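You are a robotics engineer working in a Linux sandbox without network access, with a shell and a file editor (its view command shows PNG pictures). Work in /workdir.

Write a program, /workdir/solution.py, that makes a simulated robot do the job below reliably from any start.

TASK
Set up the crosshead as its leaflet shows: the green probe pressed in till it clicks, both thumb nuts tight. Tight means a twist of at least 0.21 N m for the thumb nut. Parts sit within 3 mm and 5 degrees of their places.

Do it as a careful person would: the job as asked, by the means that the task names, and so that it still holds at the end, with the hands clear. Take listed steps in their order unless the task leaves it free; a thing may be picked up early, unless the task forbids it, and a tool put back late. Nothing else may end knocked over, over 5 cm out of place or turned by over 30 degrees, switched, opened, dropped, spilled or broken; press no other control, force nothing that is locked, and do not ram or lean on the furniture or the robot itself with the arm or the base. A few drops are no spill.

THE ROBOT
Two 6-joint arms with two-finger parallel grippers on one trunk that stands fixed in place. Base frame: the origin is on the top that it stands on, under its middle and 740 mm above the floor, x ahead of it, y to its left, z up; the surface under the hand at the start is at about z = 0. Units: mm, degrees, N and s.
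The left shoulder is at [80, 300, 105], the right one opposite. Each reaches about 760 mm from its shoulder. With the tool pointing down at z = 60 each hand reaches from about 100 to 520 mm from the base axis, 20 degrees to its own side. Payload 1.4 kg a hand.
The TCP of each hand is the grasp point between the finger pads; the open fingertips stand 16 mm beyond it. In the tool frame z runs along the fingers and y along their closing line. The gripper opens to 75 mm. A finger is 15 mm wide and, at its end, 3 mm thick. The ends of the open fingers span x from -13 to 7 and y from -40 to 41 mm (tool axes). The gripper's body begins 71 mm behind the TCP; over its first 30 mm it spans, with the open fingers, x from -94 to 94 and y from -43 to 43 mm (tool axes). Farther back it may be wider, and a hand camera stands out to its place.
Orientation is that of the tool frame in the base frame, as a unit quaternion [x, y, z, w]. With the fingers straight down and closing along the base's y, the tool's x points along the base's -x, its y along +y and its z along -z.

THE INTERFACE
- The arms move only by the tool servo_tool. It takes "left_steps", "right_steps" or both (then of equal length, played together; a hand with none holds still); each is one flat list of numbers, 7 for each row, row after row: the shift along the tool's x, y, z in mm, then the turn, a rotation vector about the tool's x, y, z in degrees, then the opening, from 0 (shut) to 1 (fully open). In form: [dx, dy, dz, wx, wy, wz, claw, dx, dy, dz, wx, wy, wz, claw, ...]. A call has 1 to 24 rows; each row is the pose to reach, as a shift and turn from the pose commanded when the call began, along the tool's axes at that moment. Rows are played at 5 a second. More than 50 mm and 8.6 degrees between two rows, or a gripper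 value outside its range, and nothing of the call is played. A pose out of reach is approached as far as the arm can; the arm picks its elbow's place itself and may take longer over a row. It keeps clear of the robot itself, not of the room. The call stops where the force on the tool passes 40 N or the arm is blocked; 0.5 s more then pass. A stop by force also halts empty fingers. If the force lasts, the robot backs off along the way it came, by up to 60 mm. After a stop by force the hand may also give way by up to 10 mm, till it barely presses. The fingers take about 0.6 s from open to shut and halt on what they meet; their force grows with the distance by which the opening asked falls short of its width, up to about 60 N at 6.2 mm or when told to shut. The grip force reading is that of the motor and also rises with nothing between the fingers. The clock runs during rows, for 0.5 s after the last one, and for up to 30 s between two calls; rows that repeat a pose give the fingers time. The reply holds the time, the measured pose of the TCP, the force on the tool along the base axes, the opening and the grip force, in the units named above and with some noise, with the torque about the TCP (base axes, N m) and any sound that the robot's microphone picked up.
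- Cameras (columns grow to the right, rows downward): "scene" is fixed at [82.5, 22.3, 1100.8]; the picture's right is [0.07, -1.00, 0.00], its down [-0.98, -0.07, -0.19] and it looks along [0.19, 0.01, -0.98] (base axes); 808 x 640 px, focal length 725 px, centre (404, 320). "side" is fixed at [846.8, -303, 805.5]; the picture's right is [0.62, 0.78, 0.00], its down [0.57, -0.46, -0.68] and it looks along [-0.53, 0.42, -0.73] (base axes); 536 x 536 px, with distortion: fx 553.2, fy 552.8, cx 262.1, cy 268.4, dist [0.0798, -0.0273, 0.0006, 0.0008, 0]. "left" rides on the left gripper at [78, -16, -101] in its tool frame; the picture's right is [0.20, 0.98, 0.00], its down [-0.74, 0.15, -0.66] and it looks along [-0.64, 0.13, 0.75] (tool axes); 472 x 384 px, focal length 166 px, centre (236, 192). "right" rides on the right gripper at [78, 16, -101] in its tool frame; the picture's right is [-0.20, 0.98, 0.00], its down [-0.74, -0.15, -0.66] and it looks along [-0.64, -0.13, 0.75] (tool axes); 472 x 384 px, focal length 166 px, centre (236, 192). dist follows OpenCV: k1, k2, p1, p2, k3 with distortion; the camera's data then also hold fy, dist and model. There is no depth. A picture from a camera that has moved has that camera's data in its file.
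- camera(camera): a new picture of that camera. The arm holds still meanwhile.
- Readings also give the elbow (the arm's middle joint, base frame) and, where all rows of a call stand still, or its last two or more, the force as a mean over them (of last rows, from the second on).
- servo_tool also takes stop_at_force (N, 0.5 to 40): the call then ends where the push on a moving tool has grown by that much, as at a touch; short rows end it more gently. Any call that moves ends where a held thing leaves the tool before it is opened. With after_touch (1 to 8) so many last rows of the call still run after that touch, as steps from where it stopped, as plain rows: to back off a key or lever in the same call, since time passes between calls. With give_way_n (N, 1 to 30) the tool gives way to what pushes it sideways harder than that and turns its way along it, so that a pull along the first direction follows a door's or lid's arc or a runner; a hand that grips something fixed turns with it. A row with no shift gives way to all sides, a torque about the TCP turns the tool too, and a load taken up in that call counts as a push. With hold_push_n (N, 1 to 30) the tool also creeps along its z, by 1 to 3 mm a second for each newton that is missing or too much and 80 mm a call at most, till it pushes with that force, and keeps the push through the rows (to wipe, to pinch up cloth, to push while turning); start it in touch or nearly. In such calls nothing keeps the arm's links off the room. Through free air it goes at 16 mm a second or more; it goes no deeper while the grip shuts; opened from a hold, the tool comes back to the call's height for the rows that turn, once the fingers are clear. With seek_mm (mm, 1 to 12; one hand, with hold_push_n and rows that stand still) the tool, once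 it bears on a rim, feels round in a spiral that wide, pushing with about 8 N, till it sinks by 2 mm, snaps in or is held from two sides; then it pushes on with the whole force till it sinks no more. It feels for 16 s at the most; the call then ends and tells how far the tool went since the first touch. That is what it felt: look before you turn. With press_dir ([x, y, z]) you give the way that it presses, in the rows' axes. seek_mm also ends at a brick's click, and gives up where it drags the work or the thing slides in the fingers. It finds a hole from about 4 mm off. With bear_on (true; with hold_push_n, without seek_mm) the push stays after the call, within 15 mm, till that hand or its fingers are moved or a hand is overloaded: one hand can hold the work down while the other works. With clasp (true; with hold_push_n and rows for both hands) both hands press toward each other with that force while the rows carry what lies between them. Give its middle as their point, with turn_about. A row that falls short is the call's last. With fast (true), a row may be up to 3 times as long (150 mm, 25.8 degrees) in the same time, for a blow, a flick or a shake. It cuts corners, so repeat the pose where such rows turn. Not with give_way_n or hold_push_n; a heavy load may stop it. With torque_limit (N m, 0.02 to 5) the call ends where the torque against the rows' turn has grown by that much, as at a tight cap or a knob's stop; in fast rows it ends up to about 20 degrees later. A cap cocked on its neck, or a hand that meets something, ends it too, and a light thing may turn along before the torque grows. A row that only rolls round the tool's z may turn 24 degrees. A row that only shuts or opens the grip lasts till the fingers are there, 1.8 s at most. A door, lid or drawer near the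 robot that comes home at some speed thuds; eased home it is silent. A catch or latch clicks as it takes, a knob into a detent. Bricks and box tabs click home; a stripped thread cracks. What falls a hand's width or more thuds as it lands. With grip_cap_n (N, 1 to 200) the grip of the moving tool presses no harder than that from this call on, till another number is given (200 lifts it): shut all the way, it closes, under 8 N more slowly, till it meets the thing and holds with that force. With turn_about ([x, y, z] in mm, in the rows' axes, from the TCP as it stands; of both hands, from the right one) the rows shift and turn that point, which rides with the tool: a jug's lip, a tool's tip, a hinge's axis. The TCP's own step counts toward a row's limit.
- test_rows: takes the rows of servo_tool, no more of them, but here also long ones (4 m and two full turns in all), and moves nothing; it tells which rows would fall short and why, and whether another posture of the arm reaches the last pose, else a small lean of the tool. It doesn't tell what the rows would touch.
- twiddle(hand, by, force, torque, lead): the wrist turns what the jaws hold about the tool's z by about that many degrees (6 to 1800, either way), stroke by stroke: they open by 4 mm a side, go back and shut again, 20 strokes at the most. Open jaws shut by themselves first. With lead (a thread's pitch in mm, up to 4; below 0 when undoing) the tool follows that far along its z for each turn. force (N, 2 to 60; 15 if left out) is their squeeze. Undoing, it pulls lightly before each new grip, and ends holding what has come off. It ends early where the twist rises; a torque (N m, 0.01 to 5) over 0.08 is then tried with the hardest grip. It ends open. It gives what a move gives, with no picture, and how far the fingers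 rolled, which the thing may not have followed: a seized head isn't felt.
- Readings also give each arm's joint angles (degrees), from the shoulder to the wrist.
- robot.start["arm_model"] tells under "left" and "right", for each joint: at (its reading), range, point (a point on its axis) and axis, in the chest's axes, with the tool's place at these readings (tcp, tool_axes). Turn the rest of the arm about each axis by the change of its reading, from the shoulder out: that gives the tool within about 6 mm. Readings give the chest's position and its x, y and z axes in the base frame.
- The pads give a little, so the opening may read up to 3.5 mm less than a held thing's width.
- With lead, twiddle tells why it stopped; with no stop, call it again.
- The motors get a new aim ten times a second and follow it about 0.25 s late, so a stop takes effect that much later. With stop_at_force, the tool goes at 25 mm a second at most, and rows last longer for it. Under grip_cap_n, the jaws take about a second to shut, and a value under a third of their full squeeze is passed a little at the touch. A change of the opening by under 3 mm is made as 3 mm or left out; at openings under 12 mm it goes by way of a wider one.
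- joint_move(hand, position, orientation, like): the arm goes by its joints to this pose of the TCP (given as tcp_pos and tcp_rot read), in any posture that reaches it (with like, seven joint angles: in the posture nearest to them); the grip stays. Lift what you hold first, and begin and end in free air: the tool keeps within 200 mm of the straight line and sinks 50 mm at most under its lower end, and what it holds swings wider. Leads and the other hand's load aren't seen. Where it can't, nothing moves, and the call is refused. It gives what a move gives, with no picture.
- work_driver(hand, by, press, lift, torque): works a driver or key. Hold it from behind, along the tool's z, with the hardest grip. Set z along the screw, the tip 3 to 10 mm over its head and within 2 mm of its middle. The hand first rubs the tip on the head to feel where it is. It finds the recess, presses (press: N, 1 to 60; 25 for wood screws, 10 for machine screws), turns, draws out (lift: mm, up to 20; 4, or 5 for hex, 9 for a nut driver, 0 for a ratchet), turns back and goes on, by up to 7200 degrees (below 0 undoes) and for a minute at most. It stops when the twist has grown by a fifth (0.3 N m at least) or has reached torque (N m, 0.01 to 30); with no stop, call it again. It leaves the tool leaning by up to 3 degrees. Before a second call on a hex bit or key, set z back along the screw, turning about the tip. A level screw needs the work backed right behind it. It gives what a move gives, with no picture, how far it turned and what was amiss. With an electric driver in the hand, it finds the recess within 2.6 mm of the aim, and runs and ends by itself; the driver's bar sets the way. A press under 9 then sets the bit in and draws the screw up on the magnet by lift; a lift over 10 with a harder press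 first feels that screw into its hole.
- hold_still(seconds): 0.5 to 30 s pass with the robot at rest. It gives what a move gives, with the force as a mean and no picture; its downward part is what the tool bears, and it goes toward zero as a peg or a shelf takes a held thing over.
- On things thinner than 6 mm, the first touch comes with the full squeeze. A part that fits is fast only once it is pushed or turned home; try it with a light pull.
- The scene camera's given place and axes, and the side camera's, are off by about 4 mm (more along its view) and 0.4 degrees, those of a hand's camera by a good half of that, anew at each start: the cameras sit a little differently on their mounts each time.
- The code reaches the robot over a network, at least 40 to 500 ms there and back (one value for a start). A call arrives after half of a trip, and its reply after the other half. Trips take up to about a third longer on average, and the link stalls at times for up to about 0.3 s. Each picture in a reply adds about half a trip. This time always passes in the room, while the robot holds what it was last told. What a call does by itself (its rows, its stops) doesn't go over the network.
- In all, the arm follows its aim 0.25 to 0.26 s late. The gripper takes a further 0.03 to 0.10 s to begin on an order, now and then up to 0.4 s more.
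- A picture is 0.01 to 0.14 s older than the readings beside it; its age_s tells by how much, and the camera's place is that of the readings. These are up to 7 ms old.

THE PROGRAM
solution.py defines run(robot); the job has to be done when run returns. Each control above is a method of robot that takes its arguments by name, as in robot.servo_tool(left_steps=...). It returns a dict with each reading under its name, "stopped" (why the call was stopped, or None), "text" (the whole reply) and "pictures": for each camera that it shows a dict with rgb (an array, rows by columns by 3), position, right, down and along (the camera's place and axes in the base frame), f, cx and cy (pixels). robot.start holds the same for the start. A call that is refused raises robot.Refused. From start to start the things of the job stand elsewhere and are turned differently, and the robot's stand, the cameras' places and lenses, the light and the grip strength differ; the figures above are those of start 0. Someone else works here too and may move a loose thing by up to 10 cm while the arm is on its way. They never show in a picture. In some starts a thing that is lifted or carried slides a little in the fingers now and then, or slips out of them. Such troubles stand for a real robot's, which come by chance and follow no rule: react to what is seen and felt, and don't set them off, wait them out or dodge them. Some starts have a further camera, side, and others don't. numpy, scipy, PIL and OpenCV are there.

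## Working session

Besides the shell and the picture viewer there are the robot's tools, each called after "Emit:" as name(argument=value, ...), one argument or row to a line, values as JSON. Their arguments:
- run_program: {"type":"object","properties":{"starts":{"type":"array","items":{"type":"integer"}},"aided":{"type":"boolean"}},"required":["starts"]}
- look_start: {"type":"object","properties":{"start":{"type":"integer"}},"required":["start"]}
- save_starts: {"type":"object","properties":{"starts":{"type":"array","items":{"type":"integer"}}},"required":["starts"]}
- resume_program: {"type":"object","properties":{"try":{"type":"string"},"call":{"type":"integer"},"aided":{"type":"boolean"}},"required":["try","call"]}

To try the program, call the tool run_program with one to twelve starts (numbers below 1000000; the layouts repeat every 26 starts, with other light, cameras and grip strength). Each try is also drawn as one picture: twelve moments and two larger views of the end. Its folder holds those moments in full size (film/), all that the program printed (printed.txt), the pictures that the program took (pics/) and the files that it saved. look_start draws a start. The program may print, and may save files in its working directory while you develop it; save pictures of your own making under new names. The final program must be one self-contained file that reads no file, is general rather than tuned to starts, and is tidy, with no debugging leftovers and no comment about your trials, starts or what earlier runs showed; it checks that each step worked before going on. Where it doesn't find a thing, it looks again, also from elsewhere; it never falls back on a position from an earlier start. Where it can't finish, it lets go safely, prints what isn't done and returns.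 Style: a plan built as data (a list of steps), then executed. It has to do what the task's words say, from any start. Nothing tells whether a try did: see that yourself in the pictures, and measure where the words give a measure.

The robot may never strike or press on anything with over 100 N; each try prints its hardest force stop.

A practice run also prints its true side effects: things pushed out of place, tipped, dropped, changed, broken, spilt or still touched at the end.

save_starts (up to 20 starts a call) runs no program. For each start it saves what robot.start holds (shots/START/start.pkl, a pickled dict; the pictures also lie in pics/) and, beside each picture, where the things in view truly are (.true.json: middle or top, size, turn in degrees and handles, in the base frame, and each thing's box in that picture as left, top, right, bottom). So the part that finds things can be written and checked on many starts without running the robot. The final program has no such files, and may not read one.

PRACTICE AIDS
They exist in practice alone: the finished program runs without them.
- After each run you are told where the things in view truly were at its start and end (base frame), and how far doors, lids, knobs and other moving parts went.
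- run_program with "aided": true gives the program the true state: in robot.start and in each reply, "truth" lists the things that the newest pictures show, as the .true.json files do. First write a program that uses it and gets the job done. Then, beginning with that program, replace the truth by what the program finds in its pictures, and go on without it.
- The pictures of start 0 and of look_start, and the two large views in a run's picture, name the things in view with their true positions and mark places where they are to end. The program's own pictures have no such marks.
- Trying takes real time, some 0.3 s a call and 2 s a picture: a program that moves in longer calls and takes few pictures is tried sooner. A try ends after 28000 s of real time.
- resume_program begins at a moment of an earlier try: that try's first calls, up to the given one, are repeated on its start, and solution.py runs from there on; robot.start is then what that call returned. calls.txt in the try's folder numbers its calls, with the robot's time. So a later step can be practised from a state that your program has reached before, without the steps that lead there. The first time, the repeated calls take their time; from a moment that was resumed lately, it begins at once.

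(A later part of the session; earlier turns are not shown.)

```bash
cd /workdir; cat src/e_*.py src/f_*.py
```

```text
# ---------------------------------------------------------------- moving an arm

FRICTION_LAG = 0.2  # degrees by which a joint trails its command
STIFFNESS = np.radians([80, 80, 80, 10, 10, 10])  # N m for each degree between a joint and its command
MIDDLE = np.array([30.0, 5, 85, 70, 90, 0])
SAG = np.array([0, 0.015, 0.008, 0, -0.012, 0])  # share by which a joint truly turns more than its motor
MODEL_SPREAD = np.array([2.0] * 6 + [8, 8, 4, 0.7, 0.7, 1] + [0.25] * 3 + [0.005, 0.01, 0.01, 0.01, 0.01, 0.005])


class Trouble(Exception):
    """A step did not go as planned."""


@dataclass
class Sighting:
    """A thing's pose in the hand camera's frame, kept for calibrating the arm."""

    q: np.ndarray
    landmark: Thing
    seen: np.ndarray
    weight: np.ndarray


class Arm:
    """One arm. Postures are the motors' angles; poses are where the tool truly is."""

    def __init__(self, robot, side):
        self.robot, self.side, self.chain = robot, side, Chain(robot.start, side)
        self.offsets, self.gains, self.stand, self.sightings = np.zeros(6), 1 + SAG, np.eye(4), []
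        self.bias, self.strain = np.zeros(6), np.zeros(6)
        self.opening, self.held, self.grip, self.sounds = OPENING, None, None, set()
        self.failures = []
        self.read(robot.start)
        self.aim, self.guessing = self.q, False
        self.mount = self.given_mount = inverse(self.pose) @ camera_pose(robot.start["pictures"][side])

    def read(self, reply):
        self.reply = reply
        given = pose(Rotation.from_quat(reply[f"{self.side}_tcp_rot"]).as_matrix(), reply[f"{self.side}_tcp_pos"])
        q = np.array(reply[f"{self.side}_joint angles"])[MOVING_JOINTS]
        back = inverse(self.chain.forward(q))
        J = untwist(back @ self.chain.forward(q + 0.01 * np.eye(6))).T / 0.01
        self.q = q + np.linalg.solve(J.T @ J + np.eye(6), J.T @ untwist(back @ given))
        self.width = reply[f"{self.side}_width"]
        self.sounds |= set(re.findall("[a-z]+", str(reply.get("heard", ""))))
        self.force = np.array(reply.get(f"{self.side}_mean force", reply[f"{self.side}_contact_force"]))

    @property
    def pose(self):
        return self.forward(self.q)

    @property
    def foot(self):
        """The middle of the held part's underside."""
        return carry(self.pose, self.grip[:3, 3])

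    def joints(self, q):
        """The joints' true angles for the motors' angles."""
        return MIDDLE + (q - MIDDLE) * self.gains + self.offsets

    def forward(self, q):
        return self.stand @ self.chain.forward(self.joints(q))

    def posture(self, T):
        return MIDDLE + (self.chain.backward(inverse(self.stand) @ T) - self.offsets - MIDDLE) / self.gains

    def spheres(self, q, opening, load=None):
        """Spheres round the forearm, the hand and points that it carries, for many postures."""
        _, elbow, wrist, T = self.chain.links(self.joints(q))
        local = Jaws(opening).spheres(self.chain.sign)
        if load is not None:
            local = np.vstack([local, np.c_[load, np.zeros(len(load))]])
        hand = local[:, :3] @ np.swapaxes(T[..., :3, :3], -1, -2) + T[..., None, :3, 3]
        fore = elbow[..., None, :] + np.linspace(0, 1, 5)[:, None] * (wrist - elbow)[..., None, :]
        centres = carry(self.stand, np.concatenate([hand, fore], -2))
        radii = np.broadcast_to(np.r_[local[:, 3], [48] * 5][:, None], centres.shape[:-1] + (1,))
        return np.concatenate([centres, radii], -1)

    def rows(self, aims):
        rows = untwist(inverse(self.chain.forward(self.aim)) @ self.chain.forward(aims))
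        return {f"{self.side}_steps": np.c_[rows, np.full(len(rows), self.opening / OPENING)].ravel().tolist()}

    def reaches(self, T):
        """Whether the robot lets the hand come down to a pose, with a little to spare."""
        inward = unit((self.chain.base - T[:3, 3]) * (1, 1, 0))
        q = self.posture(np.array([raised(T, 50), raised(T, 25), T, shifted(T, 4 * (inward - UP))])) + self.bias
        if self.chain.self_gap(q).min() > 35:
            return True
        aims = np.vstack([np.linspace(self.aim, q[0], 12)[1:-1], q])
        return not np.isnan(aims).any() and "fall short" not in self.robot.test_rows(**self.rows(aims))["text"]

    def play(self, aims, **options):
        """Commands the motors through postures; returns why the robot stopped, if it did."""
        if np.isnan(aims).any():
            raise Trouble(f"the {self.side} arm does not reach there")
        aims = np.clip(aims, self.chain.low + 0.3, self.chain.high - 0.3)
        for first in range(0, len(aims), 24):
            chunk = np.array(aims[first:first + 24])
            self.read(self.robot.servo_tool(**self.rows(chunk), **options))
            self.aim = chunk[-1]
            if self.reply["stopped"]:
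                self.slacken()
                if self.held and "left the tool" in self.reply["stopped"]:
                    kind, self.held = self.held.kind, None
                    raise Trouble(f"the {kind} slipped out of the fingers")
                return self.reply["stopped"]
        return None

    def slacken(self):
        """Takes the command to lie where the arm stands, as it does after a stop."""
        self.aim, self.strain, self.guessing = self.q + self.bias, np.zeros(6), True

    def anchor(self):
        """Makes the command known again, by a move in joint space that goes nowhere."""
        self.slacken()
        T = self.chain.forward(self.aim)
        dbg("anchor", self.q, self.bias)
        try:
            self.read(self.robot.joint_move(hand=self.side, position=T[:3, 3].tolist(), like=np.insert(self.aim, 2, 0).tolist(),
                                            orientation=Rotation.from_matrix(T[:3, :3]).as_quat().tolist()))
            self.guessing = False
        except self.robot.Refused as e:
            dbg("refused", e)
        dbg("anchored", self.q, self.reply["text"][:100])

    def follow(self, postures, free=True, **options):
        """Runs through postures, leading each joint by what friction and load hold it back."""
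        aims = []
        for step, q in zip(np.diff([self.q, *postures], axis=0), postures):
            self.strain = np.clip(self.strain + 0.7 * step, -FRICTION_LAG, FRICTION_LAG)
            aims.append(q + self.bias + self.strain)
        stop = self.play(aims, **options)
        if free and not stop and not self.guessing and self.chain.slack(aims[-1]) > 0.5:
            self.bias = np.clip(self.bias + 0.6 * (postures[-1] - self.q), -2, 2)
        return stop

    def sweep(self, waypoints):
        """Moves smoothly through postures in free air."""
        if self.guessing:
            self.anchor()
        corners = np.array([self.q, *waypoints])
        fine = np.vstack([np.linspace(a, b, 40, endpoint=False) for a, b in zip(corners, corners[1:])] + [corners[-1]])
        poses = self.chain.forward(fine)
        steps = untwist(inverse(poses[:-1]) @ poses[1:])
        rows = np.r_[0, np.cumsum(np.maximum(norm(steps[:, :3], axis=1) / 36, norm(steps[:, 3:], axis=1) / 7.5))]
        ticks = np.arange(1, int(rows[-1]) + 4)
        speeds = np.minimum(np.minimum(ticks / 2, ticks[::-1] / 3), 1)
        marks = np.cumsum(speeds) / speeds.sum() * rows[-1]
        stop = self.follow(np.array([np.interp(marks, rows, joint) for joint in fine.T]).T)
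        dbg("swept", self.side, self.q, self.aim - self.q, self.pose[:3, 3] - self.forward(corners[-1])[:3, 3], self.held is not None)
        if stop or np.abs(self.q - corners[-1]).max() > 4:
            self.slacken()
            raise Trouble(f"the {self.side} arm fell short: {stop}")

    def line(self, T, step=10.0, rest=0, **options):
        """Moves the tool straight to a pose, by `step` mm a row."""
        start = self.pose
        d = untwist(inverse(start) @ T)
        count = int(max(norm(d[:3]) / step, norm(d[3:]) / 5)) + 1
        poses = np.array([between(start, T, min(k / count, 1)) for k in range(1, count + 1 + rest)])
        return self.follow(self.posture(poses), **options)

    def withdraw(self, height):
        """Raises the fingertips straight up, leaning the hand outward as far as the joints need it."""
        tip = carry(self.pose, TIP * UP)
        across = unit(np.cross(tip - self.chain.base, UP))
        leans = Rotation.from_rotvec(np.arange(0, 31, 2.0)[:, None] * across, degrees=True).as_matrix()
        poses = np.array([raised(turned(self.pose, R, tip), height) for R in leans])
        able = self.chain.slack(self.posture(poses)) > min(2.5, self.chain.slack(self.q) - 0.5)
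        if able.any():
            self.line(poses[able.argmax()], 8)
        elif height > 12:
            self.withdraw(height - 10)

    def settle(self, T, point=(0, 0, TIP), tolerance=0.8):
        """Repeats a move until a point of the tool lies about where the pose puts it."""
        bias = self.bias
        for tries_left in range(4, -1, -1):
            miss = norm((carry(self.pose, point) - carry(T, point)) * (1, 1, 0.6))
            if miss < (tolerance * (1.6 - 0.15 * tries_left) if tries_left else 3.5):
                return
            if not tries_left or self.line(T):
                break
        self.bias = bias
        self.slacken()
        raise Trouble(f"the {self.side} hand was held back")

    def levers(self, point):
        """How a point that rides with the tool moves (m) and turns (rad) with each joint (rad)."""
        now, moved = self.pose, self.forward(self.q + 0.01 * np.eye(6)) @ inverse(self.pose)
        turns = Rotation.from_matrix(moved[:, :3, :3]).as_rotvec()
        return np.c_[((moved @ np.r_[point, 1])[:, :3] - point) / 1000, turns] / np.radians(0.01)

    def bear(self, point, down=0.0, torque=0.0, rows=3):
        """Bears down on a point and twists clockwise about it, and lets go of all other strain."""
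        aim = self.q + self.bias + self.levers(point) @ (0, 0, -down, 0, 0, -torque) / STIFFNESS
        self.strain = np.zeros(6)
        return self.play(np.linspace(self.aim, aim, max(rows, int(np.abs(aim - self.aim).max() / 2)) + 1)[1:])

    def load(self, point):
        """The force (N) and torque (N m) that the tool puts on a point, by how far the joints are held back."""
        weights = 1 / (STIFFNESS * FRICTION_LAG)
        A = np.vstack([weights[:, None] * self.levers(point), np.diag([0.1, 0.1, 0.05, 3, 3, 0.5])])
        return np.linalg.lstsq(A, np.r_[(self.aim - self.q - self.bias) / FRICTION_LAG, np.zeros(6)], rcond=None)[0]

    def set_opening(self, opening, **options):
        self.opening = float(np.clip(opening, 0, OPENING))
        self.play([self.aim], **options)

    def look(self):
        picture = self.robot.camera(camera=self.side)["pictures"][self.side]
        return View(picture, self.pose @ self.mount, [(Jaws(self.width), self.pose)])

    def find_mount(self, view):
        """Places the camera on the hand by where the fingertips show in its picture."""
        view.T, hiders, view.hiders = self.given_mount, view.hiders, []
        guesses = pose(p=np.array(list(itertools.product(range(-7, 8), range(-6, 7), (-4, 0, 4))), float))
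        fit = search_shape(view, Fingertips(self.width), np.eye(4), np.array([3, 3, 3, 0, 0, 0]), guesses)
        if fit.agreement > 0.85:
            self.mount = self.given_mount = inverse(fit.T) @ self.given_mount
        view.T, view.hiders = self.pose @ self.mount, hiders
        return fit.agreement > 0.85

    def calibrate(self, view, landmark, fit):
        """Fits the joints' offsets and the arm's stand to all that its camera has seen."""
        eye = carry(inverse(fit.pivot), view.T[:3, 3])
        doubt = np.linalg.inv(fit.information + 1e-3 * np.eye(6))
        doubt += np.diag([0.3] * 3 + [0.2 if landmark.kind == "block" else 30] * 3) ** 2
        doubt[:3, :3] += np.outer(eye, eye) * (0.2 / landmark.shape.radius) ** 2
        weight = np.linalg.cholesky(np.linalg.inv(doubt)).T
        self.sightings.append(Sighting(self.q, landmark, inverse(view.T) @ fit.pivot, weight))

        marks = list(dict.fromkeys(s.landmark for s in self.sightings))
        index = [marks.index(s.landmark) for s in self.sightings]
        q, seen, weights = (np.array([getattr(s, k) for s in self.sightings]) for k in ("q", "seen", "weight"))
        places = np.array([s.landmark.T for s in self.sightings])
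        play = np.array([(0.01,) * 3 if m.kind == "block" else (8, 8, 0.5) for m in marks])
        foot = pose(p=self.chain.base)

        def errors(x):
            offsets, stand, lean, gains, moves = np.split(x * np.r_[MODEL_SPREAD, play.ravel()], (6, 12, 15, 21))
            self.offsets, self.gains = offsets, 1 + SAG + gains
            self.stand, self.mount = foot @ twist(stand) @ inverse(foot), twist([0, 0, 0, *lean]) @ self.given_mount
            misses = untwist(inverse(self.forward(q) @ self.mount @ seen) @ pose(p=moves.reshape(-1, 3)[index]) @ places)
            misses = (weights @ misses[..., None])[..., 0]
            return np.r_[(misses / (1 + (misses ** 2).sum(1, keepdims=True) / 25) ** 0.25).ravel(), x]

        errors(least_squares(errors, np.zeros(len(MODEL_SPREAD) + play.size), method="lm", xtol=1e-4).x)
        view.T, view.hiders = self.pose @ self.mount, [(Jaws(self.width), self.pose)]
# ---------------------------------------------------------------- finding things by their colours

TABLE_COLOUR = np.array([0.66, 1.0, 0.83], np.float32)
STANDING, LYING = np.eye(4), pose(about(1, 84.5), (-29, 0, 4.6))
LEANING = pose(about(1, 36))


def ramp(x, low, high):
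    return np.clip((x - low) / (high - low), 0, 1)


def colour_maps(view, covered=()):
    """How much each pixel looks like each material; spheres in `covered` blank out the arms."""
    r, g, b = np.moveaxis(view.rgb, -1, 0)
    table = (g > 1.25 * r) & (g > 1.05 * b) & (g < 2 * r)
    glare = ramp(np.minimum(r, g), 205, 235) * ramp(b / (r + 1), 0.97, 0.88)
    typical = np.median(view.rgb[table], 0) if table.any() else 100 * TABLE_COLOUR
    r, g, b = np.moveaxis(view.rgb / typical * TABLE_COLOUR + 0.02, -1, 0)
    grey = (r + g + b) / 3
    solid, warm, blue = ramp(r / g, 0.74, 0.86), ramp(b / r, 0.9, 0.76), ramp(b / g, 1.15, 1.35)
    green = ramp(b / g, 0.76, 0.68) * ramp(r / g, 0.76, 0.66)
    plain = solid * (1 - warm) * (1 - blue)
    brightest = cv2.dilate(grey, np.ones((7, 7)))
    maps = {"solid": solid, "warm": np.maximum(warm * solid, glare), "blue": blue, "green": green,
            "table": (1 - solid) * (1 - blue) * (1 - green), "cold": 1 - warm * ramp(grey, 0.5, 1),
            "steel": plain * ramp(grey, 0.6, 0.9), "black": solid * (1 - warm) * ramp(grey, 1.5, 1.2),
            "white": solid * ramp(b / r, 0.6, 0.72) * ramp(grey, 0.9, 1.2),
            "hole": ramp(grey / brightest, 0.85, 0.6), "shade": ramp(grey / brightest, 0.9, 0.75),
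            "face": ramp(grey / brightest, 0.55, 0.75)}
    seen = np.ones(grey.shape, np.float32)
    for x, y, z, radius in covered:
        point = carry(inverse(view.T), (x, y, z))
        if point[2] > radius:
            cv2.circle(seen, np.round(view.pixels(point)).astype(int), int(radius * view.focal[0] / point[2]), 0, -1)
    seen[[0, -1]] = seen[:, [0, -1]] = 0
    return {name: (m * seen + 0.5 * (1 - seen) * (name == "table")).astype(np.float32) for name, m in maps.items()}


def circles(z, *radii):
    return np.vstack([r * spokes(12) + z * UP for r in radii])


def border(z, a, b):
    return np.vstack([lattice((-a, a), np.linspace(-b, b, 5), [z]), lattice(np.linspace(-a, a, 5), (-b, b), [z])])


@dataclass
class Look:
    """How a thing looks when it rests in one way: zones of (material, points, share expected)."""

    kind: str
    zones: list
    rest: np.ndarray = field(default_factory=lambda: STANDING)
    yaws: tuple = (0,)
    stride: float = 1.2


LOOKS = [
    Look("sleeve", [("steel", circles(40, 17, 24), 1), ("table", circles(40, 32), 0.7), ("hole", circles(30, 1), 0.7)]),
    Look("guider", [("warm", circles(20, 7, 13), 0.9), ("table", circles(20, 20), 0.7), ("face", circles(20, 13), 0.9),
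                    ("shade", circles(28, 5), 0.8)]),
    Look("ring", [("warm", circles(16, 18.5, 24), 1), ("table", circles(16, 32), 0.7), ("cold", circles(16, 4, 11), 0.8)]),
    Look("carrier", [("black", circles(22, 19, 24), 1), ("table", circles(14, 35), 0.9), ("shade", circles(22, 14), 0.4)]),
    Look("die", [("steel", circles(17, 13), 0.9), ("steel", circles(26, 5), 0.9), ("table", circles(17, 21), 0.8)]),
    Look("heater", [("white", circles(58, 1, 5.5), 1), ("face", circles(58, 1), 1), ("table", circles(58, 12.5), 0.7)]),
    Look("probe", [("green", circles(46, 1, 4), 1), ("warm", circles(24, 14), 0.55)], flat(0, 0, 0, 22)),
    Look("plate", [("black", lattice((-53, -30, -18, 18, 30, 53), (-15, 15), [10]), 1), ("table", border(5, 64, 28), 0.9),
                   ("table", circles(5, 4), 0.8)], yaws=range(0, 180, 6), stride=3),
    Look("collar", [("steel", circles(9, 7.7), 0.9), ("hole", circles(9, 1), 1), ("table", circles(9, 15), 0.8)]),
    Look("nut", [("warm", circles(14, 7, 12), 1), ("face", circles(14, 7, 11), 1), ("hole", circles(14, 1), 1),
                 ("table", circles(14, 20), 0.7)]),
    Look("heater", [("white", lattice([-4], (-4, 4), (41, 47, 54)), 1), ("solid", lattice([-4], [0], (4, 12, 20, 28)), 0.8),
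                    ("table", lattice([0], (-9.5, 9.5), (2, 12, 22)), 0.9), ("table", lattice([0], (-13, 13), (42, 54)), 0.9),
                    ("table", lattice([0], (-3, 3), (-6, 65)), 0.9)], LYING, range(0, 360, 8), 2),
]
BLOCK_LOOK = Look("block", [("steel", lattice((-52, -27, 27, 52), (-52, -25, 25, 52), [TOP]), 1), ("blue", border(10, 67, 79), 0.5),
                            ("table", border(10, 100, 94), 0.8), ("face", border(TOP, 54, 54), 1)], yaws=range(0, 180, 5), stride=4)
RACK_LOOK = Look("rack", [("warm", lattice((-12, 12), np.linspace(-98, 98, 8), [44]), 1), ("table", border(30, 34, 116), 0.8)],
                 yaws=range(0, 180, 4), stride=5)
LEAFLET_LOOK = Look("leaflet", [("white", lattice([0], np.linspace(-200, 200, 9), (8, 50)), 0.8),
                                ("table", lattice([0], np.linspace(-200, 200, 9), (-10, -25)), 0.9),
                                ("table", lattice([0], (-235, -222, 222, 235), (5, 20, 35)), 0.9),
                                ("hole", lattice([0], np.linspace(-190, 190, 20), np.linspace(20, 160, 8)), 0.12)],
                    LEANING, range(0, 360, 3), 8)


def likeness(view, maps, look, places, yaw):
    """Of many places on the table, those where a thing of this look may stand, with their scores."""
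    scores, eye = np.ones(len(places)), inverse(view.T)
    for material, points, share in look.zones:
        local = carry(flat(0, 0, yaw) @ look.rest, points) @ eye[:3, :3].T
        value = sample(maps[material], view.pixels(carry(eye, places)[:, None] + local)).mean(1) / share
        scores = scores * (np.minimum(value, 1) + 0.1 * value) / 1.1
        places, scores = places[scores > 0.25], scores[scores > 0.25]
        if not len(places):
            break
    return places, scores


def spot(view, maps, look, count=8):
    """The best places for a look, as (score, pose), best first."""
    material, points, _ = look.zones[0]
    anchor = carry(look.rest, points[0])
    rows, columns = np.nonzero(maps[material] > 0.5)
    hits = view.on_level(np.c_[columns, rows].astype(float), anchor[2])
    hits = hits[(np.abs(hits[:, 0] - 350) < 550) & (np.abs(hits[:, 1]) < 1100)]
    cells = np.round(hits[:, :2] / look.stride) @ (1, 1j)
    hits = hits[np.unique(cells, return_index=True)[1]]
    hits = hits[near_table(view, maps, hits, look)]
    found = []
    for yaw in look.yaws if len(hits) else ():
        places, scores = likeness(view, maps, look, hits - about(2, yaw) @ anchor, yaw)
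        found += [(score, place, yaw) for score, place in zip(scores, places)]
    best = []
    for score, place, yaw in sorted(found, key=lambda f: -f[0]):
        T = flat(place[0], place[1], yaw) @ look.rest
        if all(norm(T[:2, 3] - other[:2, 3]) > 15 for _, other in best):
            best.append((score, T))
        if len(best) == count:
            break
    return best


def near_table(view, maps, points, look):
    """Which points show close enough to the table's colour to be the rim of a thing."""
    away = cv2.distanceTransform((maps["table"] < 0.9).astype(np.uint8), cv2.DIST_L2, 3)
    return sample(away, view.project(points)) * norm(points - view.T[:3, 3], axis=1) / view.focal[0] < 15 + 8 * look.stride


def blank(view, maps, thing):
    """Takes a known thing out of the colour maps."""
    points = thing.shape.hull[thing.shape.hull[:, 0] == 0] if thing.kind == "leaflet" else thing.shape.hull
    outline = cv2.convexHull(view.project(carry(thing.T, points[points[:, 2] != STUD_TOP] * 0.95)).astype(np.int32))
    for name, m in maps.items():
        cv2.fillConvexPoly(m, outline, 0.7 if name == "table" else 0)


def spot_parts(view, maps, kinds, hiders):
    """What may be loose parts of these kinds, as (score, thing), best first."""
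    found = []
    for look in LOOKS:
        shape, spread = SHAPES[look.kind], np.array([3, 3, 0, 0, 0, 5 * (len(look.yaws) > 1)])
        for score, T in spot(view, maps, look) if look.kind in kinds else ():
            fit = fit_shape(view, shape, T, spread, pose(p=T[:3, 3]), others=hiders)
            found.append((score * min(1, fit.agreement / 0.7) ** 0.5, Thing(look.kind, shape, fit.T)))
    return sorted(found, key=lambda f: -f[0])


def overlap(a, b):
    """Whether two things stand too close to be both real."""
    inner = carry(inverse(a.T) @ b.T, (b.shape.hull - b.shape.middle) * 0.7 + b.shape.middle)
    return a.shape.distance(inner).min() < 0 or norm((a.place - b.place)[:2]) < (32 if a.kind == b.kind else 15)
```

```bash
cd /workdir; cat src/g_*.py src/h_*.py src/z_*.py
```

```text
# ---------------------------------------------------------------- planning grasps and ways

GRIPS = {  # width between the pads, height of the fingertips over the part's foot
    "sleeve": (54, 32), "guider": (30, 12), "ring": (54, 3), "carrier": (54, 8), "die": (32, 10.5),
    "heater": (16, 40), "probe": (14, 30), "plate": (42, 2), "collar": (22, 2), "nut": (30, 5.5)}
OTHER_GRIPS = {"heater": [(0, 0, 6)], "plate": [(x, 0, 0) for x in (-38, -20, 20, 38)]}  # shifts of the fingertips
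BANKS = (0, 10, -10, 20, -20)  # tilts of the closing line, for parts that level fingers cannot get at
CRUISE_FLOOR = 70.0


def grasp(kind, place, tilt, heading):
    """The tool's pose that holds an upright part standing at a place. Leaning fingers reach past its axis."""
    R, t = tool_turn(tilt, heading), np.radians(np.asarray(tilt, float))[..., None]
    past = 6.5 * np.sign(t) * (np.cos(t) - np.cos(2 * t)) * about(2, heading)[..., 0]
    return pose(R, place + past + (GRIPS[kind][1] + 6.5 * np.abs(np.sin(t))) * UP - R @ (-1, 0, TIP))


def lying(T):
    return T[2, 2] < 0.7


def at_rest(T):
    """How a part stands once it is let go in a stance."""
    return T if lying(T) else level(T)


def grips(kind, fine, loose, flat_out):
    """Poses of the tool in the frame of a part that it holds, and how awkward each is.

    A part that is only to be moved may be held off its middle, and from any side if it lies flat.
    """
    tilts = np.arange(-130, 131, 5.0) if flat_out else np.arange(-45, 68, 2.5) if fine else np.arange(-10, 66, 5.0)
    places = np.array([(0, 0, 0), *(OTHER_GRIPS.get(kind, ()) if loose else ())], float)
    awkward = np.abs(tilts - 10) / 10 + np.maximum(-10 - tilts, 0) / 6
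    awkward = norm(places, axis=1)[:, None] / 6 + np.minimum(awkward, 5 if flat_out else 99)
    return np.concatenate([grasp(kind, place, tilts, 0) for place in places]), awkward.ravel()


def is_round(thing):
    """Whether a thing, as it rests, looks alike from all sides."""
    return not thing.shape.boxes and not lying(thing.T)


def stances(thing, step, banks=(0,)):
    """The part's frame, turned in each way in which the fingers can close on it; a bank tips it as they do."""
    if not is_round(thing):
        return thing.T @ pose(about(2, np.array([0.0, 180.0])))
    R = (thing.T[:3, :3] @ about(2, np.arange(0, 360, step)) @ about(0, np.array(banks, float)[:, None])).reshape(-1, 3, 3)
    waist = (GRIPS[thing.kind][1] + 8) * UP
    return pose(R, thing.place + waist - R @ waist)


def holding(stance, grip):
    """The tool's pose on a part, with the fingertips kept off the table."""
    T = stance @ grip
    lowest = (T[..., 2, :] @ np.array([(-6, 0, TIP, 1), (6.5, 0, TIP, 1)]).T).min(-1)
    return pose(p=np.maximum(2 - lowest, 0)[..., None] * UP) @ T


def lift_height(thing):
    """How far the fingers rise from a grasp to stand clear over the part, and the part over its hole."""
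    return max(thing.shape.height - GRIPS[thing.kind][1], min(thing.place[2], 36)) + 14


def rate(arm, poses, opening, rise, things):
    """What it costs to work at tool poses and come to them from above; infinite where it cannot be done."""
    q = arm.posture(np.array([raised(poses, h) for h in (0, min(12, rise), (12 + rise) / 2, rise)]))
    slack = arm.chain.slack(q).min(0)
    costs, able = np.full(slack.shape, np.inf), slack > 2
    if able.any():
        q = q[:, able]
        spheres = arm.spheres(q, opening)
        gaps, own = clearance(spheres, things), arm.chain.self_gap(q).min(0)
        gaps[0] = np.where(gaps[0] > 0, clearance(spheres[0][:, spheres[0, 0, :, 3] > 11], things), -1)
        cost = 25 / (slack[able] + 1) + np.maximum(11 - gaps.min(0), 0) + np.maximum(25 - own, 0) / 4
        cost += (np.abs(q[0, :, 5]) + np.abs(q[0, :, 4] - 90)) / 90
        costs[able] = np.where((gaps.min(0) > 0) & (gaps[0] > 3) & (own > -25), cost, np.inf)
    for failed in arm.failures:
        alike = (poses[..., :3, :3] * failed[:3, :3]).sum((-1, -2)) > 2.8
        costs += 6 * (alike & (norm(poses[..., :3, 3] - failed[:3, 3], axis=-1) < 70))
    return costs


class Site:
    """The ways in which an arm can hold a part in one place: a cost for each grip and each stance."""

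    def __init__(self, arm, stands, holds, opening, rise, things):
        self.arm, self.stands, self.tools = arm, stands, holding(stands, holds[:, None])
        self.costs = rate(arm, self.tools, min(opening, OPENING), rise, things)
        self.costs += 30 * np.abs(stands[:, 2, 1])

    def stance(self, grip):
        """The best stance for a grip; None if the robot refuses it, and then it is struck out."""
        best = self.costs[grip].argmin()
        if self.arm.reaches(self.tools[grip, best]):
            return self.stands[best]
        self.costs[grip, best] = np.inf
        return None


def cruise_postures(arm, ends):
    """Postures high over the table to pass through between two others."""
    found = []
    for q in ends:
        reach = norm((arm.chain.forward(q)[:3, 3] - arm.chain.base)[:2])
        for radius, height in itertools.product((reach, 0.5 * reach + 90, 170), (150, 220, 300)):
            R = tool_turn(np.array([0, 10, 20, 30, 45, 60]), 0)
            options = arm.chain.backward(pose(R, arm.chain.base * (1, 1, 0) + (radius, 0, height)))
            found += [(q[0], *o[1:5], q[5]) for o in options[arm.chain.slack(options) > 4][:1]]
    return found


def route(arm, goal, things):
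    """Postures that lead the arm and what it holds to a goal, clear of the things and no farther out than needed."""
    nodes = np.array([arm.q, goal, *cruise_postures(arm, (arm.q, goal))])
    poses = arm.forward(nodes)
    load = None if arm.held is None else carry(arm.grip, arm.held.shape.hull)
    lengths = np.maximum(np.abs(nodes[:, None] - nodes).max(-1), norm(poses[:, None, :3, 3] - poses[:, :3, 3], axis=-1) / 4)
    at_ends = np.minimum(clearance(arm.spheres(nodes[:2], arm.opening, load), things), arm.chain.self_gap(nodes[:2]))
    farthest = max(norm((poses[:2, :3, 3] - arm.chain.base)[:, :2], axis=1).max() + 30, 360)

    @functools.lru_cache(maxsize=None)
    def room(i, j):
        q = np.linspace(nodes[i], nodes[j], int(lengths[i, j] / 2.5) + 2)
        spheres, tool = arm.spheres(q, arm.opening, load), arm.forward(q)[:, None, :3, 3]
        away = norm(tool - poses[:2, :3, 3], axis=-1)
        aside = norm((tool - poses[:2, :3, 3])[..., :2], axis=-1).min(1)
        if ((spheres[..., 2] - spheres[..., 3]).min(1) < np.minimum(aside - 10, CRUISE_FLOOR)).any():
            return -1.0
        if norm((tool - arm.chain.base)[..., :2], axis=-1).max() > farthest:
            return -1.0
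        gaps = np.minimum(clearance(spheres, things), arm.chain.self_gap(q))
        return np.where(gaps < (at_ends - 2 + away / 8).min(1), gaps, 40).min()

    ways = [(0, *via, 1) for count in range(3) for via in itertools.permutations(range(2, len(nodes)), count)]
    ways.sort(key=lambda way: sum(lengths[leg] + 3 for leg in zip(way, way[1:])))
    for margin in (24, 14, 6):
        for way in ways:
            if all(room(*leg) > margin for leg in zip(way, way[1:])):
                return nodes[list(way[1:])]
    raise Trouble(f"no clear way for the {arm.side} arm")
# ---------------------------------------------------------------- seating parts and turning nuts

PECKS = [(0, 0), (0, 0), (1.8, 0), (-1.8, 0), (0, 1.4), (0, -1.4), (3.6, 0), (-3.6, 0),
         (1.8, 1.4), (-1.8, -1.4), (1.8, -1.4), (-1.8, 1.4)]
CLICKS = {"snap", "click"}
PITCH = 1.25    # of the studs' thread
NUT_GRIP = 7.0  # how much lower than for carrying a nut is gripped for turning
TIGHT = 0.5     # N m, well over the least that is asked, as it is felt through the joints


@dataclass(frozen=True)
class Seat:
    """Where a part belongs in the block's frame. The other heights count from there."""

    kind: str
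    place: tuple
    entry: float       # where the part meets its hole or stud
    rise: float        # where it hangs clear over everything
    rest: float = 0.0  # where it comes to rest before it is pressed or screwed home

    def frame(self, block):
        return block @ flat(*self.place[:2], 90, self.place[2])


@dataclass
class Hold:
    """A way to move a part: the arm, the tool's pose in the part's frame, and the part's stance at either end."""

    cost: float
    arm: Arm
    thing: Thing
    grip: np.ndarray
    take: np.ndarray
    put: np.ndarray = None


class Insertion:
    """Brings a held part over its seat, finds the way in by light touches, and pushes it home."""

    def __init__(self, job, seat, hold):
        self.job, self.seat, self.arm, self.block = job, seat, hold.arm, job.block.T
        self.turn = inverse(seat.frame(self.block)) @ hold.put

    @property
    def frame(self):
        return self.seat.frame(self.block) @ self.turn

    @property
    def foot(self):
        return carry(inverse(self.frame), self.arm.foot)

    def aim(self, x, y, height):
        return self.frame @ flat(x, y, 0, height) @ inverse(self.arm.grip)

    def look(self, learn=False):
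        if self.arm.guessing:
            raise Trouble(f"the hand met something over the {self.seat.kind}'s seat")
        view, self.block = self.job.see_block(self.arm, learn)
        return view

    def touch(self, x, y, reach):
        """Comes down at an offset from the seat, and follows the part down for as long as it sinks."""
        arm, seat = self.arm, self.seat
        if self.foot[2] < seat.entry + 2:
            arm.line(self.aim(*self.foot[:2], seat.entry + 5), 6, free=False)
        if norm(self.foot[:2] - (x, y)) > 1.5:
            arm.line(self.aim(x, y, seat.entry + 5))
        arm.settle(self.aim(x, y, seat.entry + 2.5), arm.grip[:3, 3])
        dbg("above", x, y, self.foot - seat.entry * UP)
        arm.line(self.aim(x, y, seat.entry - reach), 2, free=False)
        dbg("peck", self.foot - seat.entry * UP, arm.load(arm.foot))
        for _ in range(8):
            before = self.foot[2]
            if seat.rest + 1 < before < seat.entry - 3.5:
                stride = min(2 * (seat.entry - before), 20)
                arm.line(self.aim(*self.foot[:2], max(before - stride, seat.rest - 3)), 4, free=False)
            if before - self.foot[2] < 2:
                arm.bear(arm.foot, 5)
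            dbg("sank", self.foot - seat.entry * UP, arm.load(arm.foot))
            if before - self.foot[2] < 0.7 or arm.guessing:
                break

    def rock(self):
        """Works a part that sticks on its way down, by leaning it round under a firmer push."""
        for side in [*spokes(4), 0 * UP]:
            if self.arm.bear(self.arm.foot + 25 * side, 11):
                break
            dbg("rocked", self.foot)
        self.arm.bear(self.arm.foot, 4)

    def press(self):
        """Pushes harder and harder till there is a click."""
        arm, point = self.arm, self.arm.foot
        for force in (8, 12, 16, 20, 24, 28, 31, 34, 37, 40, 43):
            if arm.sounds & CLICKS or arm.bear(point, force):
                break
            dbg("pressed", force, arm.foot - point, arm.load(point), arm.force)
        if not arm.sounds & CLICKS:
            raise Trouble(f"the {self.seat.kind} does not click")

    def run(self):
        job, seat, arm = self.job, self.seat, self.arm
        job.travel(arm, self.aim(0, 0, seat.rise))
        job.check_grip(arm, self.look(learn=True))
        arm.line(self.aim(0, 0, seat.entry + 4), 4)
        self.look()
        arm.sounds.clear()
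        depth = seat.entry - seat.rest
        beside = [(0, 4.2)] if depth < 4 else []
        for count, (x, y) in enumerate(beside + PECKS):
            self.touch(x, y, 3.5 if count else 4.5)
            view = self.look()
            if seat.rest + 3 < self.foot[2] < seat.entry - 5:
                self.rock()
                view = self.look()
            dbg("stopped at", self.foot)
            if count >= len(beside) and (self.foot[2] < seat.rest + min(3.5, depth / 2) or arm.sounds & CLICKS):
                break
            job.check_grip(arm, view, self.frame[2, 3] + seat.entry if abs(self.foot[2] - seat.entry) < 5 else None)
            dbg("slid", self.foot - seat.entry * UP)
        else:
            raise Trouble(f"the {seat.kind} does not go in")
        if seat.kind == "probe":
            self.press()
        arm.bear(arm.foot, 1)
        dbg("seat", seat.kind, self.foot)


class Wrench:
    """A hand that stands over a nut and turns it in strokes about the upright, between two headings."""

    def __init__(self, arm, place, tilt, first, last):
        self.arm, self.place, self.tilt, self.first, self.last = arm, place, tilt, first, last
        self.middle = (first + last) / 2

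    @property
    def heading(self):
        return self.middle + wrap(bearing(self.arm.pose[:, 1]) - 90 - self.middle)

    @property
    def twist(self):
        return -self.arm.load(self.place)[5]

    def swing(self, heading, pace):
        headings = np.linspace(self.heading, heading, int(abs(heading - self.heading) / pace) + 2)[1:]
        return self.arm.follow(self.arm.posture(grasp("nut", self.place, self.tilt, headings)), free=False, fast=True)

    def swing_open(self, heading):
        self.arm.set_opening(46)
        if self.arm.guessing:
            self.arm.anchor()
        if self.swing(heading, 22):
            raise Trouble("the hand met something by the nut")

    def regrip(self, force):
        """Lets go, swings back to the stroke's beginning and grips with a force."""
        self.swing_open(self.first)
        self.arm.settle(grasp("nut", self.place, self.tilt, self.first), tolerance=1.5)
        self.arm.set_opening(0, grip_cap_n=force)
        if not 25 < self.arm.width < 32:
            raise Trouble("the fingers missed the nut")

    def turn(self, degrees, pace):
        """Turns clockwise as far as asked or as the stroke goes; returns how far."""
        before = self.heading
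        self.swing(max(before - degrees, self.last), pace)
        return before - self.heading

    def snug(self, torque):
        """Turns on with a grip that slides before it harms the thread; returns whether the twist rose that high."""
        self.regrip(30)
        while self.heading > self.last + 10:
            self.turn(40, 7)
            dbg("snug", self.heading, self.twist, self.arm.width, self.arm.reply[self.arm.side + "_wrist_torque"][2])
            if self.arm.guessing or self.twist > torque:
                return True
        return False

    def holds(self, torque):
        """Whether the nut comes to stand under a twist."""
        self.regrip(200)
        still = 0
        for _ in range(14):
            before = self.heading
            if self.arm.bear(self.place, 0, torque, rows=2):
                return False
            dbg("twist", torque, before - self.heading, self.arm.width, self.twist, self.arm.reply[self.arm.side + "_wrist_torque"][2])
            still = still + 1 if before - self.heading < 0.6 and self.twist > 0.8 * torque else 0
            if still == 3:
                break
        self.arm.bear(self.place)
        return still == 3

    def leave(self):
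        self.swing_open(self.middle)
        self.arm.withdraw(30)
# ---------------------------------------------------------------- the plan


@dataclass(frozen=True)
class Step:
    title: str
    action: object
    arguments: tuple = ()


def fitting(*seats):
    return [Step(f"fit the {seat.kind}", Job.fit, (seat,)) for seat in seats]


NUTS = [Seat("nut", (x, y, 140), 10, 22, 7) for x, y in STUDS]
PLAN = [
    Step("lift the hands", Job.unfold),
    Step("find the crosshead", Job.find_fixtures),
    Step("find the parts", Job.find_parts),
    *(Step(f"calibrate the {side} arm", Job.calibrate, (side,)) for side in ("right", "left")),
    *fitting(Seat("sleeve", (0, 0, 40), 30, 42),
             Seat("guider", (0, 0, 68.5), 11.5, 24),
             Seat("ring", (0, 0, 80), 8.5, 40),
             Seat("carrier", (0, 0, 90), 6, 32),
             Seat("die", (0, 0, 104), 8, 20),
             *(Seat("heater", (x, y, 32.5), 37.5, 49) for x, y in HEATER_HOLES),
             Seat("probe", (*PROBE_HOLE, 46), 24, 35, 9),
             Seat("plate", (0, 0, 121), 29, 40),
             *(Seat("collar", (x, y, 131), 19, 30) for x, y in STUDS)),
    *(step for nut in NUTS for step in (*fitting(nut), Step("run the nut down", Job.run_down, (nut,)))),
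    *(Step("tighten the nut", Job.tighten, (nut,)) for nut in (NUTS[1], NUTS[0], NUTS[1])),
    Step("clear the hands", Job.clear_way),
]


def run(robot):
    job = Job(robot)
    for done, step in enumerate(PLAN):
        if trouble := job.perform(step):
            job.withdraw()
            print(f"Stopped: {trouble}. Not done: {', '.join(left.title for left in PLAN[done:])}.")
            return
    print("The crosshead is set up.")
```

```bash
cd /workdir; sed -n 1,300p src/i_*.py
```

```text
# ---------------------------------------------------------------- the job

PARKED = np.array([0.0, -15, 57, -30, 90, 0])  # upright over the base, out of the other arm's way
FOLDED = [np.array([swing, -35, 88, 84, 90, 0.0]) for swing in (-75, -140, 0)]  # close over the base, hiding little
PART_COUNTS = {"heater": 4, "collar": 2, "nut": 2}
EASY = 14.0         # the cost up to which a hold is taken without a closer search
RAKE_LENGTH = 36.0


class Job:
    """What is known of the table, and the steps that can be done on it."""

    def __init__(self, robot):
        self.robot = robot
        self.arms = [Arm(robot, side) for side in ("left", "right")]
        self.things = [Thing("post", POST, np.eye(4), True)]
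        self.things += [Thing("base", ARM_BASE, flat(*arm.chain.base[:2]), True) for arm in self.arms]
        self.block, self.table, self.doubts = None, None, []
        self.seated, self.turned, self.drag = {}, {}, {}

    def known(self, *kinds):
        return [t for t in self.things if t.kind in kinds]

    def loose(self, kind):
        """The parts of a kind that are left to fit; one that sticks on the block goes before the others."""
        parts = [t for t in self.known(kind) if not t.fixed]
        return [t for t in parts if t.place[2] > 30] or parts

    def others(self, *things):
        return [t for t in self.things if t not in things]

    def solids(self, *things):
        """What may stand between a hand camera and these things."""
        return [(t.shape, t.T) for t in self.known(*SHAPES, "block", "rack") if t not in things]

    def doubted(self, thing):
        """How often a close look has failed to find such a thing in this place."""
        return sum(t.kind == thing.kind and norm(t.place - thing.place) < 25 for t in self.doubts)

    # ------------------------------------------------------------ keeping the arms out of the way

    def unfold(self):
        """Lifts both hands from where they start, swinging aside first if the leaflet is in the way."""
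        view, maps = self.overview(self.robot.start["pictures"]["scene"])
        leaflets = [Thing("leaflet", LEAFLET, T) for score, T in spot(view, maps, LEAFLET_LOOK, 1) if score > 0.85]
        for arm in self.arms:
            starts = [np.r_[arm.q[0] + swing, arm.q[1:]] for swing in (0, 7, -7)]
            ways = [[q, np.r_[q[0], -20, q[2:]], np.r_[q[0], FOLDED[0][1:]], FOLDED[0]] for q in starts]
            gaps = [clearance(arm.spheres(np.linspace(*way[:2], 20), OPENING), leaflets).min() for way in ways]
            dbg("unfold", gaps)
            arm.sweep(ways[np.minimum(gaps, 8).argmax()])

    def park(self, arm, posture=PARKED):
        if np.abs(arm.q - posture).max() > 4:
            arm.sweep(route(arm, posture, self.others(arm.held)))

    def clear_way(self, worker=None):
        for arm in self.arms:
            if arm is not worker:
                self.park(arm)

    # ------------------------------------------------------------ looking over the table

    def picture(self, camera):
        return self.robot.camera(camera=camera)["pictures"][camera]

    def colours(self, view):
        covered = []
        for arm in self.arms:
            shoulder, elbow, _, _ = arm.chain.links(arm.q)
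            covered += [*arm.spheres(arm.q, arm.opening), *((*p, 50) for p in np.linspace(shoulder, elbow, 6))]
        return colour_maps(view, covered)

    def overview(self, picture, align=False):
        """The view of a fixed camera and its colour maps; `align` corrects the camera's place by the block."""
        view = View(picture, camera_pose(picture))
        if align:
            T = self.block.T
            fit = search_shape(view, BLOCK, T, np.array([20, 20, 5, 0, 0, 1]), shifts(T, 30, 2), reaches=(4, 3, 2, 1.5))
            view.T = (T @ inverse(fit.T) if fit.agreement > 0.5 else np.eye(4)) @ view.T
        return view, self.colours(view)

    def overviews(self):
        """Views of the table from the fixed cameras with the arms here and there, and how far each is trusted."""
        for posture in FOLDED:
            for arm in self.arms:
                self.park(arm, posture)
            view, maps = self.overview(self.picture("scene"))
            if posture is FOLDED[0]:
                self.table = view, maps["table"].copy()
            yield view, maps, 1.0
            if "side" in self.robot.start["pictures"] and self.block and posture is FOLDED[1]:
                yield *self.overview(self.picture("side"), align=True), 0.65

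    def close_views(self):
        """Views of the table from the hands' cameras."""
        for arm in self.arms:
            self.clear_way(arm)
            for reach, headings in ((400, range(-80, 81, 32)), (200, range(80, -81, -40))):
                for heading in np.array(headings, float):
                    place = arm.chain.base * (1, 1, 0) + about(2, heading) @ (reach, 0, 160)
                    q = arm.posture(pose(tool_turn(reach / 20, heading), place))
                    if arm.chain.slack(q) < 2 or norm((place - self.block.place)[:2]) > 420:
                        continue
                    if min(clearance(arm.spheres(q, OPENING), self.things), arm.chain.self_gap(q)) > 25:
                        arm.sweep(route(arm, q, self.things))
                        view = arm.look()
                        yield view, self.colours(view), 0.8

    def find_fixtures(self):
        """Finds the block, the probe's rack and the leaflet."""
        for view, maps, _ in self.overviews():
            for _, T in spot(view, maps, BLOCK_LOOK, 1) if self.block is None else ():
                fits = [fit_shape(view, BLOCK, T @ flat(0, 0, yaw), np.array([5, 5, 0, 0, 0, 4]), reaches=(4, 3, 2, 1.5))
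                        for yaw in (0, 90, 180, 270)]
                darkness = [sample(maps["hole"], view.project(carry(f.T, (*PROBE_HOLE, TOP)))[None])[0] for f in fits]
                dbg("block", [f.agreement for f in fits], darkness)
                fit = fits[int(np.argmax([f.agreement + 0.2 * dark for f, dark in zip(fits, darkness)]))]
                if fit.agreement > 0.5:
                    self.block = Thing("block", BLOCK, fit.T, True)
                    self.things.append(self.block)
            for look, shape in ((RACK_LOOK, RACK), (LEAFLET_LOOK, LEAFLET)):
                for score, T in spot(view, maps, look, 1) if not self.known(look.kind) else ():
                    dbg(look.kind, score, T[:2, 3], bearing(T[:, 0]))
                    self.things += [Thing(look.kind, shape, T, True)] * int(score > 0.55)
            if len(self.known("block", "rack", "leaflet")) == 3:
                break
        if self.block is None:
            raise Trouble("the crosshead's block is not in sight")

    def candidates(self, view, maps, kinds):
        """What may be loose parts in a view, as (score, thing)."""
        furniture = self.known("block", "leaflet", "base", "post")
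        for thing in furniture:
            blank(view, maps, thing)
        return [(score * 0.5 ** self.doubted(part), part) for score, part in spot_parts(view, maps, kinds, self.solids())
                if min(norm((part.place - arm.chain.base)[:2]) for arm in self.arms) < 850
                and min(t.shape.distance(carry(inverse(t.T), part.place + 5 * UP)) for t in furniture) > 10]

    def gather(self, views, found, kept):
        """Takes in view after view; after each it notes the likeliest parts so far and yields their scores."""
        missing = {kind: PART_COUNTS.get(kind, 1) - sum(t.kind == kind for t in kept) for kind in SHAPES}
        for view, maps, trust in views:
            self.things, chosen = kept, {}
            found += [(score * trust, part) for score, part in self.candidates(view, maps, [k for k in SHAPES if missing[k]])]
            for score, part in sorted(found, key=lambda f: -f[0]):
                wanted = sum(t.kind == part.kind for t in chosen) < missing[part.kind]
                if score > 0.3 and wanted and not any(overlap(t, part) for t in chosen):
                    chosen[part] = score
            self.things = kept + list(chosen)
            dbg("found", len(chosen), "of", sum(missing.values()), *[(t.kind, round(float(s), 2), t.place[:2].round().tolist()) for t, s in chosen.items()])
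            yield [*chosen.values()] + [0.0] * (sum(missing.values()) - len(chosen))

    def find_parts(self, needed=None):
        """Looks for the loose parts anew, from one place after another while some are missing or doubtful.

        The hands go searching only for the kind that is needed now.
        """
        found, kept = [], [t for t in self.things if t.fixed or t.place[2] > 30]
        for count, scores in enumerate(self.gather(self.overviews(), found, kept)):
            if min(scores, default=1) > 0.55 - 0.07 * count:
                break
        if needed and not self.loose(needed):
            for _ in self.gather(self.close_views(), found, kept):
                if self.loose(needed):
                    break

    # ------------------------------------------------------------ looking closely

    def travel(self, arm, T):
        arm.sweep(route(arm, arm.posture(T), self.others(arm.held)))

    def locate(self, arm, view, thing, span):
        """Fits a thing's edges to a hand camera's view, searching `span` mm round its known place."""
        hiders = self.solids(thing, arm.held)
        hiders += [(arm.held.shape, arm.pose @ arm.grip)] if arm.held else []
        step = max(norm(view.T[:3, 3] - carry(thing.T, thing.shape.middle)) / view.focal[0], span / 24)
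        yaws = (-4, 0, 4) if span > 10 and not is_round(thing) else (0,)
        if thing is self.block:
            spread, plane = np.array([span] * 3 + [span / 6] * 2 + [4]), view.T
        else:
            spread, plane = np.array([span, span, min(span, 8), 1, 1, 4]), np.eye(4)
        fit = search_shape(view, thing.shape, thing.T, spread, shifts(thing.T, span, step, yaws, plane), others=hiders,
                           pivot=level(thing.T), reaches=(4, 3, 2, 1.5, 1.5) if span > 30 else (3, 2, 1.5, 1.5))
        dbg_fit("locate " + thing.kind, view, thing.shape, fit, hiders)
        return fit

    def viewpoints(self, arm, point, distances):
        """Safe postures from which the hand camera sees a point."""
        R = tool_turn(np.array([5.0, 20, 35, 50])[:, None], np.arange(0, 360, 20.0)).reshape(-1, 1, 3, 3)
        aims = lattice((15, 70), (-35, 35), distances)
        q = arm.posture(pose(R, point - (R @ aims[..., None])[..., 0])).reshape(-1, 6)
        q = q[(arm.chain.slack(q) > 6) & (arm.chain.self_gap(q) > 25)]
        return q[clearance(arm.spheres(q, OPENING), self.things) > 32]

    def calibrate(self, side):
        """Learns how an arm truly moves from views of the block."""
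        arm, top = next(arm for arm in self.arms if arm.side == side), carry(self.block.T, TOP * UP)
        self.clear_way(arm)
        options = self.viewpoints(arm, top, (130, 180))
        if len(options) < 12:
            options = self.viewpoints(arm, top, (130, 180, 230, 280, 330))
        if not len(options):
            raise Trouble(f"the {side} hand gets no view of the block")
        chosen = [options[norm(options - np.median(options, 0), axis=1).argmin()]]
        while len(chosen) < 6:
            chosen.append(options[norm((options[:, None] - chosen) * (2, 1.5, 1, 1, 1, 0.5), axis=-1).min(1).argmax()])
        mounted = False
        for q in [chosen[0], *sorted(chosen[1:], key=lambda q: q[5])]:
            arm.sweep(route(arm, q, self.things))
            view = arm.look()
            mounted = mounted or arm.find_mount(view)
            fit = self.locate(arm, view, self.block, 40 if not arm.sightings else 15)
            if fit.agreement > 0.55:
                arm.calibrate(view, self.block, fit)
                dbg("calibrated", arm.side, mounted, arm.offsets, 100 * (arm.gains - 1), untwist(arm.stand), arm.mount[:3, 3])
        if len(arm.sightings) < 3:
            raise Trouble(f"the {side} hand's camera does not find the block")

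    def see_block(self, arm, learn=True):
        """A view from the hand, and where the block stands for this arm in this posture."""
        view = arm.look()
        fit = self.locate(arm, view, self.block, 6)
        if fit.agreement > 0.5 and learn:
            arm.calibrate(view, self.block, fit)
            fit = self.locate(arm, view, self.block, 3)
        return view, fit.T if fit.agreement > 0.5 else self.block.T

    def sight(self, arm, thing, landmark, span):
        """Looks at a loose part and notes where it stands."""
        view = arm.look()
        fit = self.locate(arm, view, thing, span)
        if fit.agreement < 0.5:
            self.things.remove(thing)
            self.doubts.append(thing)
            raise Trouble(f"the {thing.kind} is not where it was seen")
        seen = inverse(view.T) @ fit.T
        arm.calibrate(view, landmark, fit)
        spread = np.array([10, 10, 0.3, 0, 0, 0 if is_round(thing) else 6])
        fit = fit_shape(view, thing.shape, thing.T, spread, level(thing.T), view.T @ seen, self.solids(thing))
        dbg("sighted", thing.kind, (view.T @ seen)[:3, 3], fit.T[:3, 3], fit.agreement)
        thing.T = raised(fit.T, thing.place[2] - fit.T[2, 3])

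    def in_sight(self, arm, q, thing):
        """Whether the hand's camera has a free view of a thing, for many postures."""
        cameras, top = arm.forward(q) @ arm.mount, thing.place + 15 * UP
        x, y, z = (inverse(cameras) @ np.r_[thing.place, 1]).T[:3]
        rays = top + np.linspace(0.1, 1, 15)[:, None] * (cameras[:, None, :3, 3] - top)
        free = clearance(np.concatenate([rays, 0 * rays[..., :1]], -1), self.known("leaflet", "block")) > 3
        return (y > -0.9 * z) & (np.abs(x) < z) & (free | (thing.place[2] > 30)), y < -0.25 * z

    def close_in(self, arm, thing, aim, opening, rise):
        """Brings the hand over a part, looking from a little way off and from there; aim() is its pose at the part."""
        self.clear_way(arm)
        landmark, span = Thing(thing.kind, thing.shape, level(thing.T)), 45 if self.doubted(thing) else 26
        arm.opening = OPENING
        offsets = [radius * side + up * UP for up in (95, 75, 55) for radius in (70, 40) for side in spokes(8)]
        postures = arm.posture(pose(p=np.array(offsets)) @ aim())
        postures = postures[(arm.chain.slack(postures) > 3) & (arm.chain.self_gap(postures) > 25)]
        free, off_fingers = self.in_sight(arm, postures, thing)
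        for q in postures[free & off_fingers & (clearance(arm.spheres(postures, OPENING), self.things) > 22)][:1]:
            arm.sweep(route(arm, q, self.things))
            self.sight(arm, thing, landmark, span)
            span = 7
        arm.opening = min(opening, OPENING)
        self.travel(arm, raised(aim(), rise))
        if span > 7 or self.in_sight(arm, arm.q[None], thing)[0].all():
            self.sight(arm, thing, landmark, span)

    def check_grip(self, arm, view, floor=None):
        """Sees how the part lies in the fingers; `floor` is the height that its foot rests on, if it does."""
        T, shape = arm.pose @ arm.grip, arm.held.shape
        view.hiders, others = [(Jaws(GRIPS[arm.held.kind][0] + 3), arm.pose)], self.solids(arm.held)
        pivot, spread = pose(T[:3, :3], carry(arm.pose, (TIP - 3) * UP)), np.array([2.5, 0.7, 1, 0.5, 0.7, 0.5])
        if floor is not None:
            ray = unit(arm.foot - view.T[:3, 3])
            pivot = T = shifted(T, ray * np.clip((floor - arm.foot[2]) / ray[2], -6, 6))
            spread = np.array([3, 0.7, 0.1, 0.5, 1, 0.5])
        fit = search_shape(view, shape, T, spread, shifts(T, 3.2, 0.8), pivot=pivot, others=others)
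        dbg_fit("grip " + arm.held.kind, view, shape, fit, others)
        if fit.agreement < 0.65 and floor is None:
            slides = np.array([pivot @ twist((x, 0, z, 0, turn, 0)) @ inverse(pivot) @ T
                               for x, z, turn in lattice(range(-8, 9), range(-9, 10), range(-24, 25, 4))])
            slid = search_shape(view, shape, T, np.array([4, 1, 4, 1, 10, 1]), slides, tries=5, pivot=pivot, others=others)
            dbg_fit("slid " + arm.held.kind, view, shape, slid, others)
            fit = slid if slid.agreement > fit.agreement + 0.15 else fit
        arm.grip = inverse(arm.pose) @ (fit.T if fit.agreement > 0.45 else T)

    def inspect(self, arm, thing, seat, lowest):
        """How high over its seat a part shows, `lowest` being where it should be; None if it does not show."""
        view, block = self.see_block(arm, learn=False)
        shape, frame, hiders = thing.shape, seat.frame(block), self.solids(thing)
        fits = [fit_shape(view, shape, raised(frame, height), np.array([0.4, 0.4, 1.5, 0.3, 0.3, 0.5]), others=hiders)
                for height in np.arange(lowest, seat.entry + 3, 3.0)]
        heights = np.array([fit.T[2, 3] - frame[2, 3] for fit in fits])
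        best = np.argmax([fit.agreement for fit in fits] - 0.12 * (heights > lowest + 3))
        dbg_fit("inspect " + seat.kind, view, shape, fits[best], hiders)
        dbg("verified", seat.kind, fits[best].agreement, fits[best].count, heights[best] - lowest, [f.agreement for f in fits])
        return heights[best] if fits[best].agreement > 0.5 else None
```

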